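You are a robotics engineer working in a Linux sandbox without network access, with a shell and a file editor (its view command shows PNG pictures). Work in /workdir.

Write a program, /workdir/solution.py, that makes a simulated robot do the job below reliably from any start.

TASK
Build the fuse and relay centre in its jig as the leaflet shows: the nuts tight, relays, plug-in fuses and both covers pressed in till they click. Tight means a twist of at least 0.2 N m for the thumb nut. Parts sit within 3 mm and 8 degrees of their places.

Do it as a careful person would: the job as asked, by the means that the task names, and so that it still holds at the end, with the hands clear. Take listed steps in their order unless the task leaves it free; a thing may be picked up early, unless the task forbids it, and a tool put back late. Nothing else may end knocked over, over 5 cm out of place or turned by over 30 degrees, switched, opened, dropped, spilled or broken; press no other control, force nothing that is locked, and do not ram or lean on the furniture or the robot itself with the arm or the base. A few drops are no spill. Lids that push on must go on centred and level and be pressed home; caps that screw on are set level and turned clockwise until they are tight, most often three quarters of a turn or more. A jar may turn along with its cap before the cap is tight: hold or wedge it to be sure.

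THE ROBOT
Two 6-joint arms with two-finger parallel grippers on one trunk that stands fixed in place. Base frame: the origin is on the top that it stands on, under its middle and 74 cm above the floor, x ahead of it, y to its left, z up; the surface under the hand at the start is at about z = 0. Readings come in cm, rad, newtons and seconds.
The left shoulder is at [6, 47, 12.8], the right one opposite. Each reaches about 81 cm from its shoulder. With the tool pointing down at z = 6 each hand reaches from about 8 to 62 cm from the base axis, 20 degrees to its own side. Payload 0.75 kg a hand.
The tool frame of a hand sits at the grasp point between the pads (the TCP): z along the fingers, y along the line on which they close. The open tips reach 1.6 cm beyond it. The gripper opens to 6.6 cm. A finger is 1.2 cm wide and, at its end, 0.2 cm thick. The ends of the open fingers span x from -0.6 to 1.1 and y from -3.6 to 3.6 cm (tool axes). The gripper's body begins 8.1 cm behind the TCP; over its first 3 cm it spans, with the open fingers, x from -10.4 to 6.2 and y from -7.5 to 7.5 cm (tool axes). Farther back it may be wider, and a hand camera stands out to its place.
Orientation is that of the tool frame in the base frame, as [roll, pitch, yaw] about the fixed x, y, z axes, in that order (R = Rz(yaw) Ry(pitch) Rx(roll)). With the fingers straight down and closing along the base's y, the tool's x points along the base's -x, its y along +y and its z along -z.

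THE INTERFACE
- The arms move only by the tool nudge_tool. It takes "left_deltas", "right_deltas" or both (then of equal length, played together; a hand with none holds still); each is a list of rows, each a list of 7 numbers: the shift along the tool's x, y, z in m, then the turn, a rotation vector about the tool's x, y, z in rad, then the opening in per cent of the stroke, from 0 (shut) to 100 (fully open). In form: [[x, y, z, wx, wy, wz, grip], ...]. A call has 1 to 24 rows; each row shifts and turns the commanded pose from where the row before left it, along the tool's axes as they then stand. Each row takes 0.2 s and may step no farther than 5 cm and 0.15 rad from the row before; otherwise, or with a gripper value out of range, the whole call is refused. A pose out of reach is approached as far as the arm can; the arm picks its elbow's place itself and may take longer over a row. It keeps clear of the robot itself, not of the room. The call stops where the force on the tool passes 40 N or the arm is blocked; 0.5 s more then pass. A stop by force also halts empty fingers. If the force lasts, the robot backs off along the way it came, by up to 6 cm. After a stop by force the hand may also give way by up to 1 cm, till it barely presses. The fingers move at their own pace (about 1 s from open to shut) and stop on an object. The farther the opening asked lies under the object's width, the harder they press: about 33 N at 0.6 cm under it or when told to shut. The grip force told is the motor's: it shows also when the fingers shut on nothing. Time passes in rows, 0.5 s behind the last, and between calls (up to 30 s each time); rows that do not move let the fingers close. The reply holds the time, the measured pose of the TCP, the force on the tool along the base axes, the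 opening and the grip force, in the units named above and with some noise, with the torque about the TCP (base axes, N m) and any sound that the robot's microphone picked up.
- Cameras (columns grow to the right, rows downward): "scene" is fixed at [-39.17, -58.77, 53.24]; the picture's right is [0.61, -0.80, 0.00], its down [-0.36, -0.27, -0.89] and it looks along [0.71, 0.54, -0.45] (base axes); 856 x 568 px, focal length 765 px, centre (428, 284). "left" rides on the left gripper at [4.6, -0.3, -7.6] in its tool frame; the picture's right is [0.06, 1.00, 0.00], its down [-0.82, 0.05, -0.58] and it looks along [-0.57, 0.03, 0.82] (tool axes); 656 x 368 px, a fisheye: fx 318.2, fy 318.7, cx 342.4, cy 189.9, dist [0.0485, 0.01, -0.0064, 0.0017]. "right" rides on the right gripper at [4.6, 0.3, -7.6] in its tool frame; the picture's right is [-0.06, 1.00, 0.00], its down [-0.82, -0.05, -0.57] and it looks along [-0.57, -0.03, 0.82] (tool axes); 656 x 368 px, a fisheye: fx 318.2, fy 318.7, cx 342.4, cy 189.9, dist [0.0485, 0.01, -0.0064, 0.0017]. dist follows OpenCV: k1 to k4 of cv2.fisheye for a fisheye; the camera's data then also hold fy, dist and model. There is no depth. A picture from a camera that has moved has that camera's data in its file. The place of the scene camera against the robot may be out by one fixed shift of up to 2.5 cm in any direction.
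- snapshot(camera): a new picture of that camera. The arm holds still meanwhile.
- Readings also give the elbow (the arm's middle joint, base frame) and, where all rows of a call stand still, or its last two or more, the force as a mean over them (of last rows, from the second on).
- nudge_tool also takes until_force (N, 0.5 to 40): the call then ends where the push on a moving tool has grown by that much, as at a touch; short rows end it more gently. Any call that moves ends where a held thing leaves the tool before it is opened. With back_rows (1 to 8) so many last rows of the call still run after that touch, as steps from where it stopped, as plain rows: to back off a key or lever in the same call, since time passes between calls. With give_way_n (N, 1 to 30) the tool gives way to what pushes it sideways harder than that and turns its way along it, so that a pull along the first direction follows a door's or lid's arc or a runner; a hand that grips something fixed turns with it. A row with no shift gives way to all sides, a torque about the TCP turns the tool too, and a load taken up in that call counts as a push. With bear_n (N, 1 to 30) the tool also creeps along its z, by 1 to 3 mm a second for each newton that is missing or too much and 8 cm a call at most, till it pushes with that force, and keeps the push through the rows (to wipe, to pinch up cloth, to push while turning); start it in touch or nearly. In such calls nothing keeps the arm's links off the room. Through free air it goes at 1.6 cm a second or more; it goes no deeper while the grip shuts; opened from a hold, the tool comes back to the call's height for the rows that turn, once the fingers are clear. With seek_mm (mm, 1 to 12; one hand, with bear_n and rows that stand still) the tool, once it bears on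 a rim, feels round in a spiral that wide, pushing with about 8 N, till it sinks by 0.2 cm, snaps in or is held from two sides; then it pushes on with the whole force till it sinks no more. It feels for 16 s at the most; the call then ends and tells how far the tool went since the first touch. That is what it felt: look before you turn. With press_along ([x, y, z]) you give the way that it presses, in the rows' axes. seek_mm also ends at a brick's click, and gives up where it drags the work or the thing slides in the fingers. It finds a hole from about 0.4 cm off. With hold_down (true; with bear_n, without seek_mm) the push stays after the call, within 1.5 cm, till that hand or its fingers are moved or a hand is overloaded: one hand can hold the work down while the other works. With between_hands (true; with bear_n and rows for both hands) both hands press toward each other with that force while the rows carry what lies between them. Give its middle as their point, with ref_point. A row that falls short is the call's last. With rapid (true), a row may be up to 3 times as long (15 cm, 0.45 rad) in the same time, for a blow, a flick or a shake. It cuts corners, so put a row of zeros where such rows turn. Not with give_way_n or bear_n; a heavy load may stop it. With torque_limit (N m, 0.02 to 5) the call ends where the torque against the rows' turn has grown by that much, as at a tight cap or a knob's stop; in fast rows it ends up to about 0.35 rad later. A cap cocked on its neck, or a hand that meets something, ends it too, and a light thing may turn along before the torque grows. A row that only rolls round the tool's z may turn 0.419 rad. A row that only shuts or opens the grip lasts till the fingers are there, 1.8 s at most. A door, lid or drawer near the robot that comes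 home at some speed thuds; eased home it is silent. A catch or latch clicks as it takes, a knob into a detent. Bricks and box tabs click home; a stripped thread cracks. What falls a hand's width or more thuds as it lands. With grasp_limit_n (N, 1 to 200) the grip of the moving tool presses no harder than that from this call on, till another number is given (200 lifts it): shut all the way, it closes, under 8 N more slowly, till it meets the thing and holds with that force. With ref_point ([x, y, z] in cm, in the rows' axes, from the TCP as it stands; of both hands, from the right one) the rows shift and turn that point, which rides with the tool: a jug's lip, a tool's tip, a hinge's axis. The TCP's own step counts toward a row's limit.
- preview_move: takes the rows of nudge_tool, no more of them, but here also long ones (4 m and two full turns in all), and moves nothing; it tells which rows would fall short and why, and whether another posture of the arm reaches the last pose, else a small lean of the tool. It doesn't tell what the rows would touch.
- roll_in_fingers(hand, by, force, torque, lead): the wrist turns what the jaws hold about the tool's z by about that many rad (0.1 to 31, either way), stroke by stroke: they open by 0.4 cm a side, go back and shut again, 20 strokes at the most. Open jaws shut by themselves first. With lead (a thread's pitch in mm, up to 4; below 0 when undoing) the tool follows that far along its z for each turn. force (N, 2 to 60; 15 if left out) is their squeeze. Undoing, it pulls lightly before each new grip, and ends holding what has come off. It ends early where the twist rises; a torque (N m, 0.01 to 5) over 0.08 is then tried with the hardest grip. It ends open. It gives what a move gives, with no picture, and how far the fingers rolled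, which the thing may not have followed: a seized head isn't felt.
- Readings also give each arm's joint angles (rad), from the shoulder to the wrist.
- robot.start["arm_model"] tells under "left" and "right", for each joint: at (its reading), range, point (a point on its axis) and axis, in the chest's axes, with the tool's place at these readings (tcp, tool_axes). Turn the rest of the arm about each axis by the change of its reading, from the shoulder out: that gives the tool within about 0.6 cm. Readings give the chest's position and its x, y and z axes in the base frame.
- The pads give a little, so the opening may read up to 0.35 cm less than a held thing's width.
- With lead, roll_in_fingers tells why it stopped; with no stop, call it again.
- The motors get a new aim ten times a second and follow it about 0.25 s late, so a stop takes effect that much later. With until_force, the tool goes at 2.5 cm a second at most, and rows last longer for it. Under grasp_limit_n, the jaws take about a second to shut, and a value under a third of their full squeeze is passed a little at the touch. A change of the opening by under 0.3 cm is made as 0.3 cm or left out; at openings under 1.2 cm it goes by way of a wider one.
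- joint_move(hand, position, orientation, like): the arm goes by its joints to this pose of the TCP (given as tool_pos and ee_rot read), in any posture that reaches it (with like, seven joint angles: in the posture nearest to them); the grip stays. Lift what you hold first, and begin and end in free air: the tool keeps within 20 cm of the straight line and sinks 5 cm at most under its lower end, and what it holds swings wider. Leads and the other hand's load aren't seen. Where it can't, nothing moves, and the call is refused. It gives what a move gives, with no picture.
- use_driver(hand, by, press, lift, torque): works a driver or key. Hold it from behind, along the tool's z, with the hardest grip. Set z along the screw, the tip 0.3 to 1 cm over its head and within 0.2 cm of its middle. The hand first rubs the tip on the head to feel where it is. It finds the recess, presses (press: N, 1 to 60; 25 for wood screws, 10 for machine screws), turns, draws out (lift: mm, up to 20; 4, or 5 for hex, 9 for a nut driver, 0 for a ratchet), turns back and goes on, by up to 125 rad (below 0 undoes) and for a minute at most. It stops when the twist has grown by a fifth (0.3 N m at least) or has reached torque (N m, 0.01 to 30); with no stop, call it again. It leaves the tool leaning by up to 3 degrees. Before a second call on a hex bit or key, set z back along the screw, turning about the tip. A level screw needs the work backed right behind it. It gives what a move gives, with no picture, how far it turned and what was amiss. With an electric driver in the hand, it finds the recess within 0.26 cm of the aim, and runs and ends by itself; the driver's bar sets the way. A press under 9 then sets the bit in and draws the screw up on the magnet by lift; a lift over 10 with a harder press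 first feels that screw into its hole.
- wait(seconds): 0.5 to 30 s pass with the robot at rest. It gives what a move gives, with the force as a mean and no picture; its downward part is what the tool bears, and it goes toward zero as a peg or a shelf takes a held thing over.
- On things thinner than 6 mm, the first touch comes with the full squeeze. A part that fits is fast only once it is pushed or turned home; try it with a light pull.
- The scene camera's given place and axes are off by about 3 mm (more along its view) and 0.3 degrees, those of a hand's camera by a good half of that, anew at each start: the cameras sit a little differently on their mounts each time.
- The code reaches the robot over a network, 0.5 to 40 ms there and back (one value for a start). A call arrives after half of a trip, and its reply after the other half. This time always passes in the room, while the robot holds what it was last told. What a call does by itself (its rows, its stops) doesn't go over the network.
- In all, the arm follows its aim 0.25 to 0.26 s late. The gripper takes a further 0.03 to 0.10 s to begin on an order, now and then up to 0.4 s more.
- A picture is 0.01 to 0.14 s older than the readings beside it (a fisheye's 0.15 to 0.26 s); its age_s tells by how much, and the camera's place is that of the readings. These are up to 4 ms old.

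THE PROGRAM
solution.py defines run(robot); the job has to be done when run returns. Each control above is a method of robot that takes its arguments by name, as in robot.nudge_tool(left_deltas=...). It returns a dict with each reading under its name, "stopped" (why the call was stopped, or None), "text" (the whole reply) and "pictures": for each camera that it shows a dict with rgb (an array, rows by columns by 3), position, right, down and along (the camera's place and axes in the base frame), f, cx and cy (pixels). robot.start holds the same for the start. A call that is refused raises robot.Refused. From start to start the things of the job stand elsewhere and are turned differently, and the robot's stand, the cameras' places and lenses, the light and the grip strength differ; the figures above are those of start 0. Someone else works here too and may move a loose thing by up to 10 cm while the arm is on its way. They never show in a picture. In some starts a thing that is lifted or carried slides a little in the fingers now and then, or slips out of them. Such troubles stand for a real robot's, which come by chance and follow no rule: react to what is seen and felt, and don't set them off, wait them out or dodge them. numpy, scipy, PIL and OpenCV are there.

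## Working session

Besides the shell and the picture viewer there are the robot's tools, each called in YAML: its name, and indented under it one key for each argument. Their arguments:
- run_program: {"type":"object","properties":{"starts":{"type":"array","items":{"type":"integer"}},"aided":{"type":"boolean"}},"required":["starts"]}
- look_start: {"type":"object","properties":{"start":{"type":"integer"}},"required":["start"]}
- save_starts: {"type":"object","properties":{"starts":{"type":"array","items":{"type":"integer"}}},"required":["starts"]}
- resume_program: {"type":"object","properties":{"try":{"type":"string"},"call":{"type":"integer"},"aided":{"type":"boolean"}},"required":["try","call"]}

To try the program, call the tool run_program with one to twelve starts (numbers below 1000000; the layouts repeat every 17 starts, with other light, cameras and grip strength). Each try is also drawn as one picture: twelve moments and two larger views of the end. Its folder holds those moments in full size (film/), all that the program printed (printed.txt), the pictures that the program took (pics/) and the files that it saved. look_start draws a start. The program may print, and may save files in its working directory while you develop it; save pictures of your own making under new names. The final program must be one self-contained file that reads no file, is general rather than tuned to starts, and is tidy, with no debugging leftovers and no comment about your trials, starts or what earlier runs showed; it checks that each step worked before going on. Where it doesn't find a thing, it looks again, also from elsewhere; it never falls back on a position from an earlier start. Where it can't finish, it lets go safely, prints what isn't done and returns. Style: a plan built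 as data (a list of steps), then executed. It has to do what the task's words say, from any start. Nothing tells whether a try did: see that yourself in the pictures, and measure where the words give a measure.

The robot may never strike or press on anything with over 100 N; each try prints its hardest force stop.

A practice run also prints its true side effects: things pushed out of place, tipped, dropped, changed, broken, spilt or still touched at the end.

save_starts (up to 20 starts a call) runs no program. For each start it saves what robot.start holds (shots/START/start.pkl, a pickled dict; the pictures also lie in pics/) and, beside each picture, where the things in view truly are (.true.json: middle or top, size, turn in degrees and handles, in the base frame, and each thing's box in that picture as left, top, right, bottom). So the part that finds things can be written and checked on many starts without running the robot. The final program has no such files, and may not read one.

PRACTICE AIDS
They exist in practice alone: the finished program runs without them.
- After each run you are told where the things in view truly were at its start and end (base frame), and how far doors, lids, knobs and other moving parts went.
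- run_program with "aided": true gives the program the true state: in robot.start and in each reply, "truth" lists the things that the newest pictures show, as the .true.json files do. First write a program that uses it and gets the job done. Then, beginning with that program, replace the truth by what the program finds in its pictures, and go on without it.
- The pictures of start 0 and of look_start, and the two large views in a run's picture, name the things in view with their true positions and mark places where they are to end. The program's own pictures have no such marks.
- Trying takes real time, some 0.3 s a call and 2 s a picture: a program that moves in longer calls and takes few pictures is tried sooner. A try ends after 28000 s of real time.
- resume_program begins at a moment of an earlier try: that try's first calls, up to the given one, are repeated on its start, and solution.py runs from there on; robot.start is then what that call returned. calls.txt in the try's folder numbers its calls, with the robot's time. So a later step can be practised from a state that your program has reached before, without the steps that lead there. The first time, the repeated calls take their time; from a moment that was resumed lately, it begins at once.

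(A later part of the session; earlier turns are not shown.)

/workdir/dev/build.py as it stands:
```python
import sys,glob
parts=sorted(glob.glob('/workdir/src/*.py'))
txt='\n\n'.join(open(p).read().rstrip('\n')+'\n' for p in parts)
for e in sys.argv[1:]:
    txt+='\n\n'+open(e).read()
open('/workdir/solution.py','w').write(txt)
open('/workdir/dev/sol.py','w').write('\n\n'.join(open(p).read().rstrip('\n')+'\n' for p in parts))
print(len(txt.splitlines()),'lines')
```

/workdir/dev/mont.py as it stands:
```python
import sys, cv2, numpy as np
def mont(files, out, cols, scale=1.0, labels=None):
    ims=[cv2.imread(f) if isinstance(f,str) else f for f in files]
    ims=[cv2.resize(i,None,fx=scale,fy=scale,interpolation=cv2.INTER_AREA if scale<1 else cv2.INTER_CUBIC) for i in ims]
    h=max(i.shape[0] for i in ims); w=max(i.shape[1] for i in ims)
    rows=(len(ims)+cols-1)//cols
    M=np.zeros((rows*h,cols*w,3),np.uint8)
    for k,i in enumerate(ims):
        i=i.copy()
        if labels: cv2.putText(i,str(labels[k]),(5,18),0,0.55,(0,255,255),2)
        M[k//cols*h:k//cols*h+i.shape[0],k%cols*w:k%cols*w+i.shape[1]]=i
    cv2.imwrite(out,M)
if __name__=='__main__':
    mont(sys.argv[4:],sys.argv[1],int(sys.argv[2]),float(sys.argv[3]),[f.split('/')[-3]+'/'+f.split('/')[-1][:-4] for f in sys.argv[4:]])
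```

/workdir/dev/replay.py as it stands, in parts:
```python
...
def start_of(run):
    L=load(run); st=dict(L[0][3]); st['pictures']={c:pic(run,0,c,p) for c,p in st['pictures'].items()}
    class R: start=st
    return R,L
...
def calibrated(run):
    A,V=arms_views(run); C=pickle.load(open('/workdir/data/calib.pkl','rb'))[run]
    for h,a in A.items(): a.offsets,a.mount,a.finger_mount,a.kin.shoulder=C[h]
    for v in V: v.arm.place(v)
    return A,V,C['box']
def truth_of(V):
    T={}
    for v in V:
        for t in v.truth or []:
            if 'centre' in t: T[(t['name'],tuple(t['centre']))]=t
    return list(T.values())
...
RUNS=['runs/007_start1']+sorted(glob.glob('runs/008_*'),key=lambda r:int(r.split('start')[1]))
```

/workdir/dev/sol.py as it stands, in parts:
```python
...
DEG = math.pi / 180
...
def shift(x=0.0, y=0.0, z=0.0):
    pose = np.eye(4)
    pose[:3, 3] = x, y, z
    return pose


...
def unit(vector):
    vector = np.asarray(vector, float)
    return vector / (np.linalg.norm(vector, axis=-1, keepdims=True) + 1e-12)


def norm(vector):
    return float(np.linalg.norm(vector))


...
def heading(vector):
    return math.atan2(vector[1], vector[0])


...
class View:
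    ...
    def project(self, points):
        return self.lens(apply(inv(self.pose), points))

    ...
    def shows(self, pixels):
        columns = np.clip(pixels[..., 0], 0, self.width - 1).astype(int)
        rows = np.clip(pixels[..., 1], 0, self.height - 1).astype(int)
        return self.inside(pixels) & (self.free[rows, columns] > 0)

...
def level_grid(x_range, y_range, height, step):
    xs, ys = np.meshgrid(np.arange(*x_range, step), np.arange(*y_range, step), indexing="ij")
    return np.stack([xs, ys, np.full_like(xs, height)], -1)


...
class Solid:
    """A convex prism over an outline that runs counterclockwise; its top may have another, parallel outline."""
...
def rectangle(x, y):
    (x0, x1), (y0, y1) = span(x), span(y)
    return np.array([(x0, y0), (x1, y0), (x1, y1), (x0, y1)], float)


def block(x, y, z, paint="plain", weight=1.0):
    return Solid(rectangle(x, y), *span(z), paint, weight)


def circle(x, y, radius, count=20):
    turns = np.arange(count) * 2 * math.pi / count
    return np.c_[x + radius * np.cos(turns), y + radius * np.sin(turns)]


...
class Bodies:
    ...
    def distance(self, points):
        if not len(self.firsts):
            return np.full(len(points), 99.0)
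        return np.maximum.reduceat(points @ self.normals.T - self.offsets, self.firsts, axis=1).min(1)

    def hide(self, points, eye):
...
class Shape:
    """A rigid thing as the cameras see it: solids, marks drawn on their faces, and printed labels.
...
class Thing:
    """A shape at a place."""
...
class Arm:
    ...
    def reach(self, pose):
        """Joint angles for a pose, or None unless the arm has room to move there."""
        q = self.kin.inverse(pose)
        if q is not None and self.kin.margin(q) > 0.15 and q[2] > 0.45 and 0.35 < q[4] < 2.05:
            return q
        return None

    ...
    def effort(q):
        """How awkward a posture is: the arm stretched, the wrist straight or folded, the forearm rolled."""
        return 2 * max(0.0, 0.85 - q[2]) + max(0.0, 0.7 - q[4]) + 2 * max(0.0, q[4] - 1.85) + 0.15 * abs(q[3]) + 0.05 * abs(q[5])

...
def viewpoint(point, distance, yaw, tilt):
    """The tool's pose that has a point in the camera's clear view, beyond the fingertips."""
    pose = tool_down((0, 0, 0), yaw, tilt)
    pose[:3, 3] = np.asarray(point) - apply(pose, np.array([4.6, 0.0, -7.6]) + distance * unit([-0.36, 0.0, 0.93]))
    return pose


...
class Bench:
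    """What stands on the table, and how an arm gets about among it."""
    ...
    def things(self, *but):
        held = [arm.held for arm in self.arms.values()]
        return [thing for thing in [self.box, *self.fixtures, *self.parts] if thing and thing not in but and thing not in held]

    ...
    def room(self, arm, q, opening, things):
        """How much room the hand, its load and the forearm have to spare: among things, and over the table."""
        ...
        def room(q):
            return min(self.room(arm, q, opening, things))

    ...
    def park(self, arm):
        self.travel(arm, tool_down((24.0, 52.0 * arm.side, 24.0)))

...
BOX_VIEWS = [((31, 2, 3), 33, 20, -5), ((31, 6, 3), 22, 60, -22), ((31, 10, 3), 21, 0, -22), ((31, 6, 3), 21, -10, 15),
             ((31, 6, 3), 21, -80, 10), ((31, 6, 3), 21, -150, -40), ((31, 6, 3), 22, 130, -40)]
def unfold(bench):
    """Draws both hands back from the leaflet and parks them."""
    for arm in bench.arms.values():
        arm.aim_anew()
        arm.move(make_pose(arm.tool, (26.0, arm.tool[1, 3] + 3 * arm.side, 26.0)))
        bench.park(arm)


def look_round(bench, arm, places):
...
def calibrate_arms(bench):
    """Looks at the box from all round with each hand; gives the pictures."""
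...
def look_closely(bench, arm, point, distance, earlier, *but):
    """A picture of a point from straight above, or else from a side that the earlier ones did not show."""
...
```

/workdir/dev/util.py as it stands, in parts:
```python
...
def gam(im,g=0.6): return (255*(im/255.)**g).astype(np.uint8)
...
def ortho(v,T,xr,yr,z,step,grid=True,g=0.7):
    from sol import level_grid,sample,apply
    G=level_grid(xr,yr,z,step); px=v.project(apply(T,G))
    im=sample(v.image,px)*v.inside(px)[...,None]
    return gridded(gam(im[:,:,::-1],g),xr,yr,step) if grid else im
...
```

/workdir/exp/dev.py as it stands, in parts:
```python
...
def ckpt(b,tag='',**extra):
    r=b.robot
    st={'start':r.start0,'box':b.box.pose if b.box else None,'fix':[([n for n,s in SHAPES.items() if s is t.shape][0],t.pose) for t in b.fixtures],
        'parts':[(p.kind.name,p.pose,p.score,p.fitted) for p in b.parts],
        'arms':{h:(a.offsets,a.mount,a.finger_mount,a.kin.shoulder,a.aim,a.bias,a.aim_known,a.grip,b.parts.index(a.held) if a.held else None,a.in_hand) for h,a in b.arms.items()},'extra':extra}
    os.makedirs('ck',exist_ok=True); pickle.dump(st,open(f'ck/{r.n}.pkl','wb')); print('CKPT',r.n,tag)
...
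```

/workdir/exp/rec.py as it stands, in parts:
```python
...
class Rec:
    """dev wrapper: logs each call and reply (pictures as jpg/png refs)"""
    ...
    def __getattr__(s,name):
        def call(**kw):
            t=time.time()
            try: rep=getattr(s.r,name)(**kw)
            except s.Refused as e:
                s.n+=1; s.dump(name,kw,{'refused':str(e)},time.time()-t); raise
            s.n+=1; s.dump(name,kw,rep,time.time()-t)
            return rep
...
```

View /workdir/tmp/m.png

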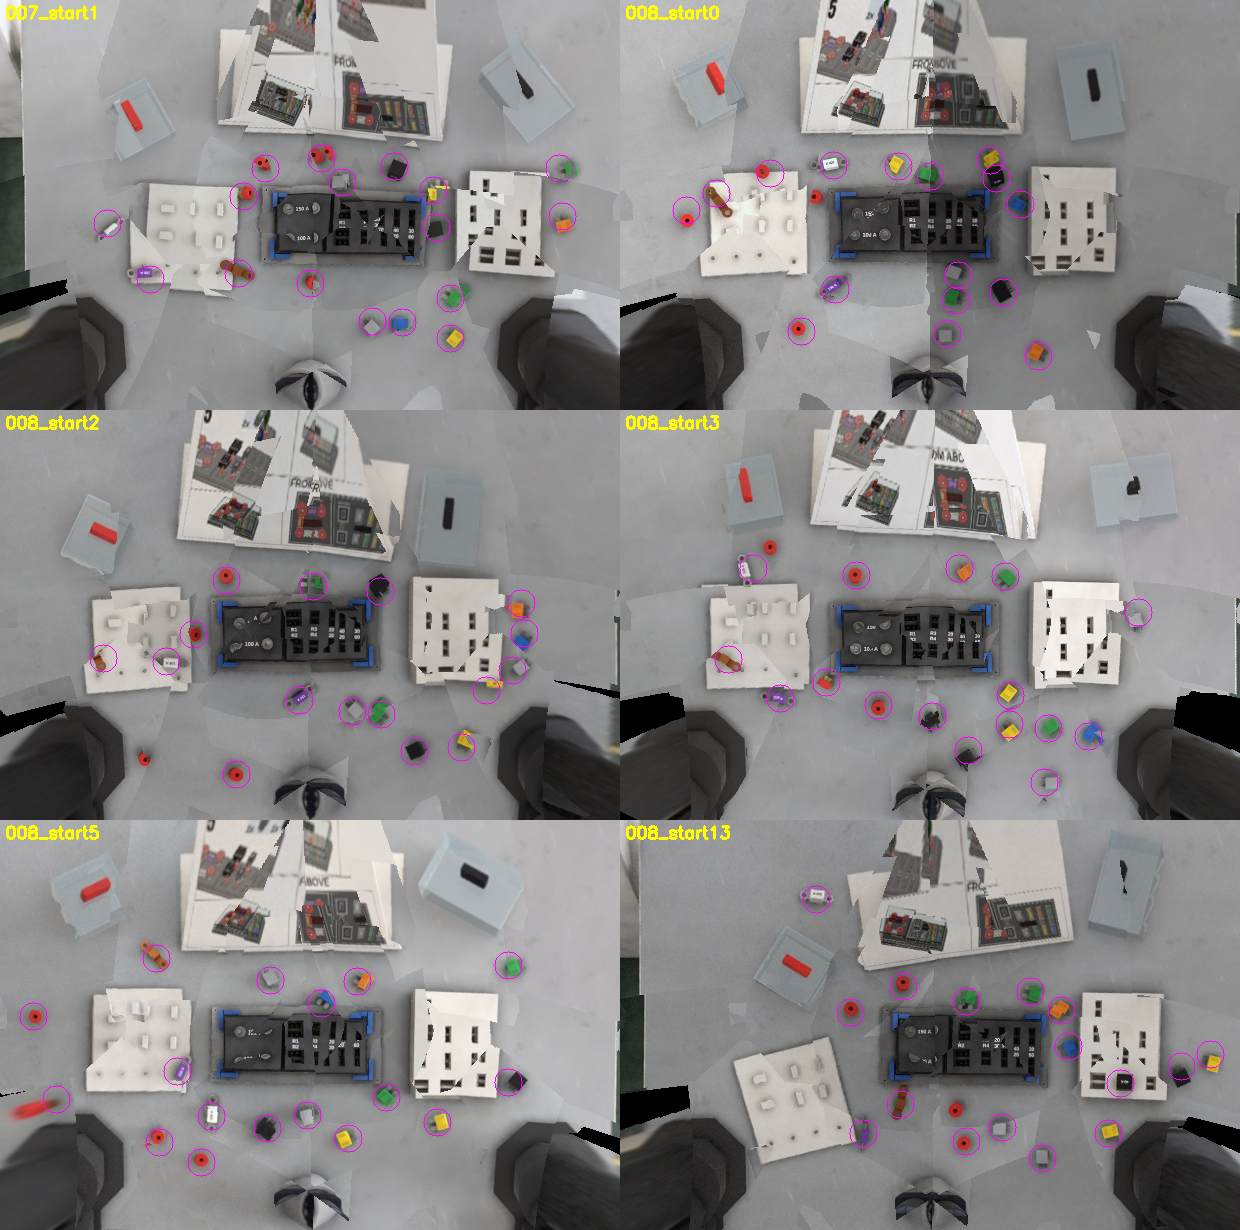

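```bash
cd /workdir; export OMP_NUM_THREADS=1 OPENBLAS_NUM_THREADS=1; cat > tmp/crops.py <<'E'
import sys; sys.path.insert(0,'dev')
from replay import *
ims=[];lab=[]
for run in RUNS:
    A,V,box=calibrated(run)
    for t in truth_of(V):
        if t['name']==sys.argv[1]:
            P=np.array(t['centre'])+[.4,.1,0]
            c=[(norm(v.pose[:3,3]-P)/max(.1,unit(v.pose[:3,3]-P)[2])**2,i) for i,v in enumerate(V) if v.shows(v.project(P+np.c_[circle(0,0,2,8),np.zeros(8)])).all()]
            for _,i in sorted(c)[:3]:
                v=V[i]; ims.append(ortho(v,shift(*P),(-5,5),(-5,5),0.6,0.075,grid=False)[::-1,::-1,::-1].clip(0,255).astype(np.uint8)); lab.append(run[14:])
mont(ims,'tmp/m.png',12,0.9,lab)
E
python3 tmp/crops.py "micro relay"
```

```text
(no output)
```

View /workdir/tmp/m.png

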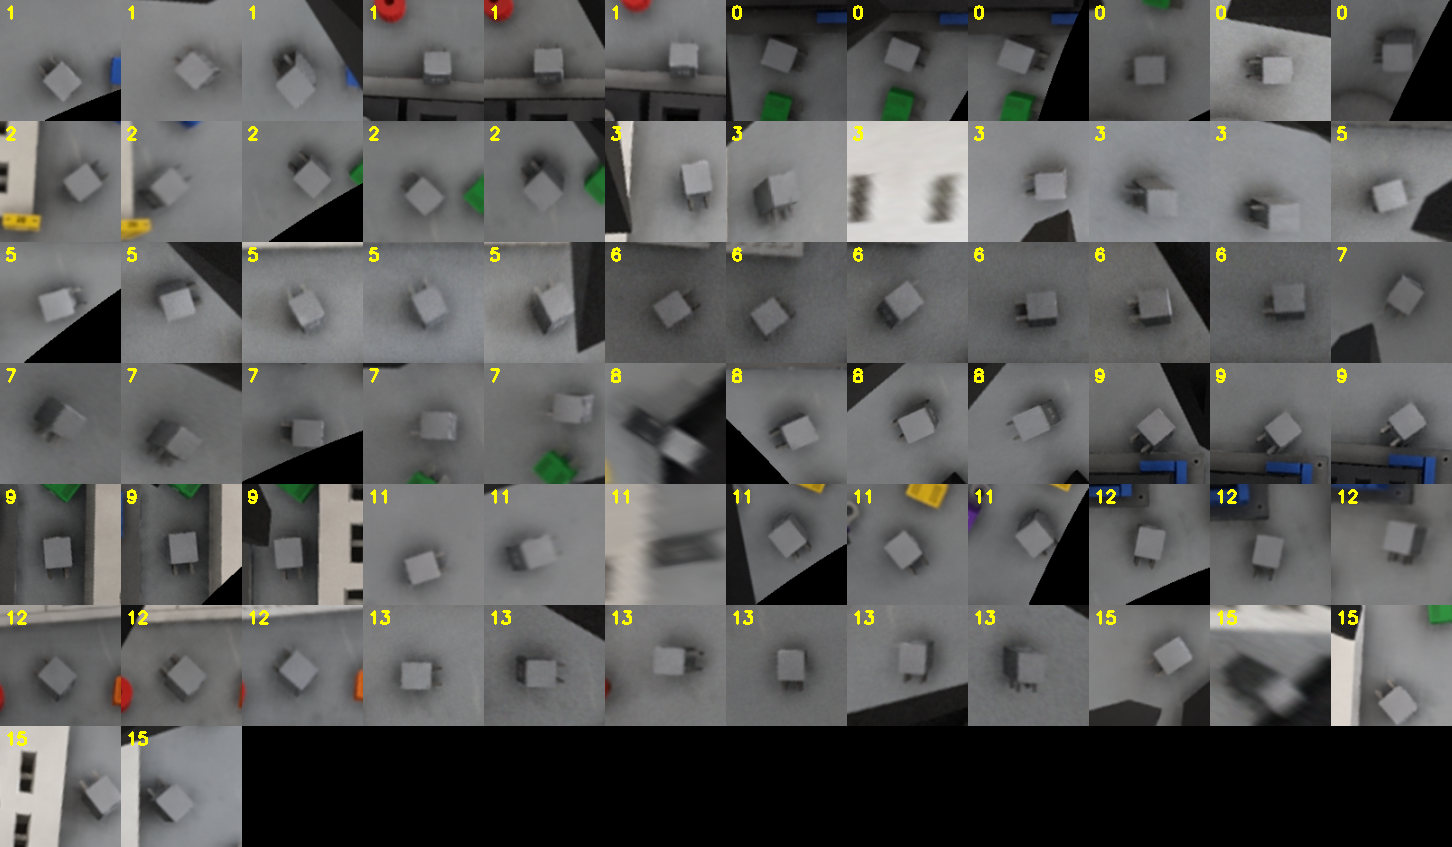

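```bash
cd /workdir; export OMP_NUM_THREADS=1 OPENBLAS_NUM_THREADS=1; python3 - <<'E'
import sys; sys.path.insert(0,'dev')
from util import *
import glob
fs=['runs/008_start0/im/0062_left.png','runs/008_start0/im/0064_left.png','runs/008_start0/im/0133_right.png','runs/008_start0/im/0135_right.png']
ims=[gam(cv2.imread(f),.8)[::-1,::-1].copy() for f in fs]
ims+=[cv2.resize(cv2.imread(f'shots/{k}/pics/000_scene.png'),(656,435))[:368] for k in (3,5,9,13)]
mont(ims,'tmp/m.png',2,1.0)
E
```

```text
(no output)
```

View /workdir/tmp/m.png

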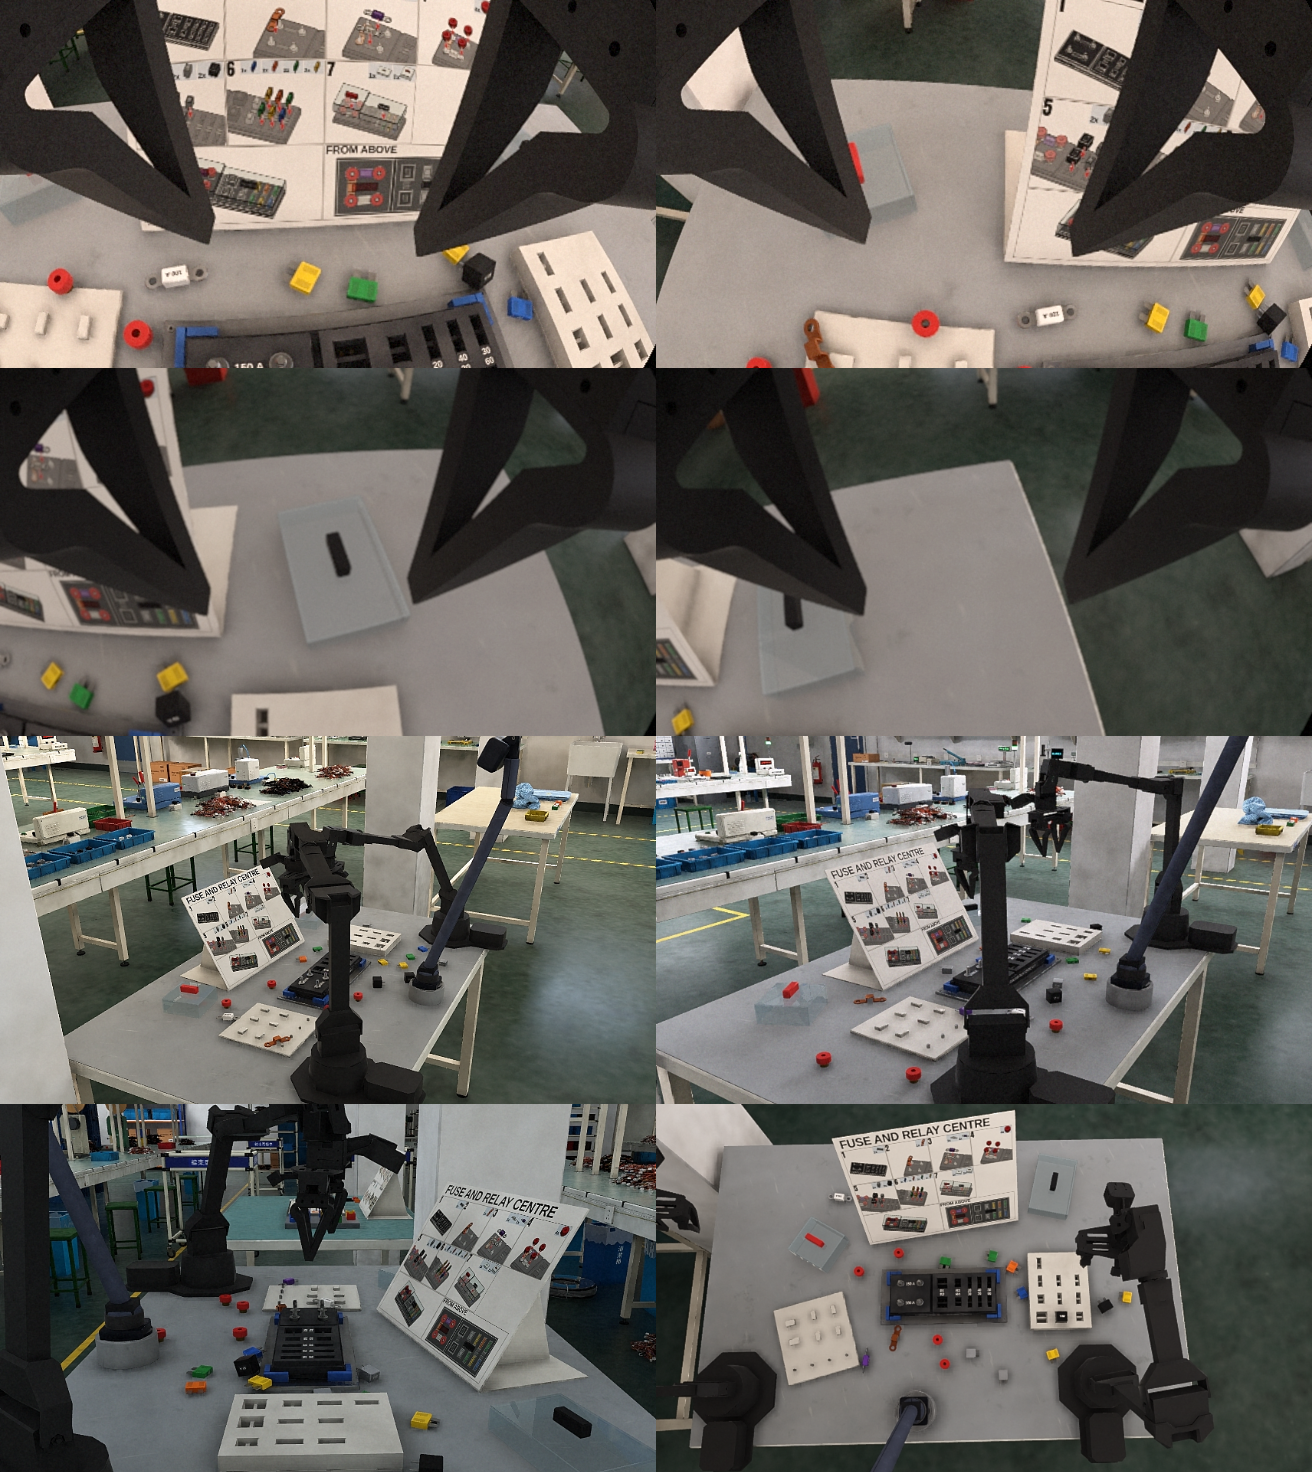

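```bash
cd /workdir; export OMP_NUM_THREADS=1 OPENBLAS_NUM_THREADS=1; cat > tmp/cover.py <<'E'
import sys; sys.path.insert(0,'dev')
from replay import *
A,V,box=calibrated('runs/008_start0'); R,L=start_of('runs/008_start0'); b=Bench(R); arm=b.arms['left']
v0=[v for v in V if v.hand=='left'][0]
LEAF=Shape([Solid(rectangle((0,22),60),0,30,top_outline=rectangle((15,22),60))])
b.fixtures+=[Thing(LEAF,shift(45,0)),Thing(Shape([block(80,140,(0,7))]),shift(50,0))]
occ=[t.bodies for t in b.fixtures[:3]]+[Thing(Shape([Solid(rectangle((0,22),44),0,28,top_outline=rectangle((15,22),44))]),shift(50,0)).bodies]
G=level_grid((1,68),(-2,60),1.0,2.0).reshape(-1,3)
G=G[np.all([o.distance(G)>1.5 for o in occ],axis=0)]
def q(T):
    v=copy.copy(v0); v.pose=T@arm.mount; d=v.pose[:3,3]-G; r=np.linalg.norm(d,axis=1); el=d[:,2]/r
    ok=np.all([v.shows(v.project(G+o)) for o in np.c_[circle(0,0,1.8,4),np.zeros(4)]],axis=0)
    for o in occ: ok&=~o.hide(G,v.pose[:3,3])
    return ok*np.clip((el-.6)/.25,0,1)*np.clip((55-r)/18,0,1)
def pose(p,d,yaw,tilt): p=np.array(p,float); return viewpoint(p,d,heading(p-arm.kin.shoulder)+yaw*DEG,tilt*DEG)
cov=sum(q(pose(*v)) for v in BOX_VIEWS)*0.5
C=[]
for x in range(8,66,6):
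  for y in range(2,60,6):
    for d in (30,36):
      for yaw in (-150,-120,-90,-60,-30,0,30,60,90,120,150,180):
        for tilt in (-35,-21,-5,10):
            T=pose((x,y,0),d,yaw,tilt); j=arm.reach(T)
            if j is not None and arm.effort(j)<0.6 and min(b.room(arm,j,6.6,b.things()))>1.5: C.append((((x,y,0),d,yaw,tilt),q(T),j))
print(len(C))
def val(c): return np.sum(1-np.exp(-1.3*c))
S=[]
for k in range(9):
    i=max(range(len(C)),key=lambda i:val(cov+C[i][1])-3*arm.effort(C[i][2])); S.append(i); cov=cov+C[i][1]
for it in range(2):
    for k in range(len(S)):
        cov=cov-C[S[k]][1]; S[k]=max(range(len(C)),key=lambda i:val(cov+C[i][1])-3*arm.effort(C[i][2])); cov=cov+C[S[k]][1]
for i in S: print(C[i][0],C[i][2].round(2),C[i][1].sum().round(0))
print(np.percentile(cov,[0,2,5,10,25,50]).round(2)); print(G[cov<0.7][:,:2].tolist())
E
python3 tmp/cover.py
```

```text
5233
((32, 38, 0), 36, 120, -35) [ 0.43 -0.38  1.96 -0.6   1.69 -1.37] 251.0
((50, 50, 0), 36, -90, -21) [-0.13  0.34  0.99  0.38  1.86  1.47] 245.0
((14, 8, 0), 36, -150, -35) [-1.77 -0.36  1.95  0.51  1.2   2.12] 201.0
((62, 38, 0), 36, 120, -35) [ 0.19  0.55  0.77 -0.6   1.67 -1.86] 212.0
((32, 26, 0), 36, -120, -21) [-0.93 -0.19  1.68  0.35  1.55  1.86] 290.0
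((62, 44, 0), 36, 150, -35) [ 0.19  0.15  1.39 -0.45  1.17 -2.29] 198.0
((8, 20, 0), 36, 120, -35) [-0.73 -0.39  1.97 -0.6   1.7  -1.36] 235.0
((26, 44, 0), 36, -120, -35) [-1.16 -0.53  2.08  0.56  1.87  1.17] 254.0
((44, 26, 0), 36, -90, -21) [-0.7   0.32  1.04  0.37  1.84  1.47] 253.0
[0.93 1.76 1.92 2.06 2.58 3.01]
[]
```

```bash
cd /workdir; df -h . | tail -1; du -sh runs; cat > exp/collect4.py <<'E'
SURVEY=[((8,20,0),36,120,-35),((32,38,0),36,120,-35),((62,38,0),36,120,-35),((62,44,0),36,150,-35),((50,50,0),36,-90,-21),((44,26,0),36,-90,-21),((32,26,0),36,-120,-21),((26,44,0),36,-120,-35),((14,8,0),36,-150,-35)]
WEDGE=Shape([Solid(rectangle((0,22),54),0,30,top_outline=rectangle((15,22),54))])
def run(robot):
    robot=Rec(robot,True); b=Bench(robot); b.fixtures.append(Thing(WEDGE,shift(47,0))); unfold(b); calibrate_arms(b); ckpt(b,'calibrated')
    T={}
    def note():
        for t in robot.last.get('truth',[]):
            if 'centre' in t: T[(t['name'],tuple(t['centre']))]=t
    for arm in list(b.arms.values())[::-1]:
        for pl in SURVEY:
            look_round(b,arm,[pl]); robot.note('tag',tag='survey'); note()
    for arm in b.arms.values():
        mine=[t for t in T.values() if (arm.side==1)==(t['name'] in('thumb nut','strip fuse','copper busbar'))]
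        for t in sorted(mine,key=lambda t:heading(np.array(t['centre'])-arm.kin.shoulder)):
            views=[]; P=np.array(t['centre'])+[.4,.1,.1]+np.random.uniform(-.4,.4,3)*[1,1,0]
            try:
                for k in range(3):
                    views.append(look_closely(b,arm,P,17 if t['name'] in('strip fuse','copper busbar') else 15,views)); robot.note('tag',tag=('close',t['name'],tuple(t['centre']),k))
            except Trouble as e: print('trouble',e,t['name'],t['centre'])
    for arm in b.arms.values(): b.park(arm)
E
sed -i 's/s.n+=1; s.dump(name,kw,rep,time.time()-t)/s.n+=1; s.last=rep; s.dump(name,kw,rep,time.time()-t)/' exp/rec.py
python3 dev/build.py exp/rec.py exp/dev.py exp/collect4.py
```

```text
/dev/vda        252G  2.3G   79G   3% /
771M	runs
1494 lines
```

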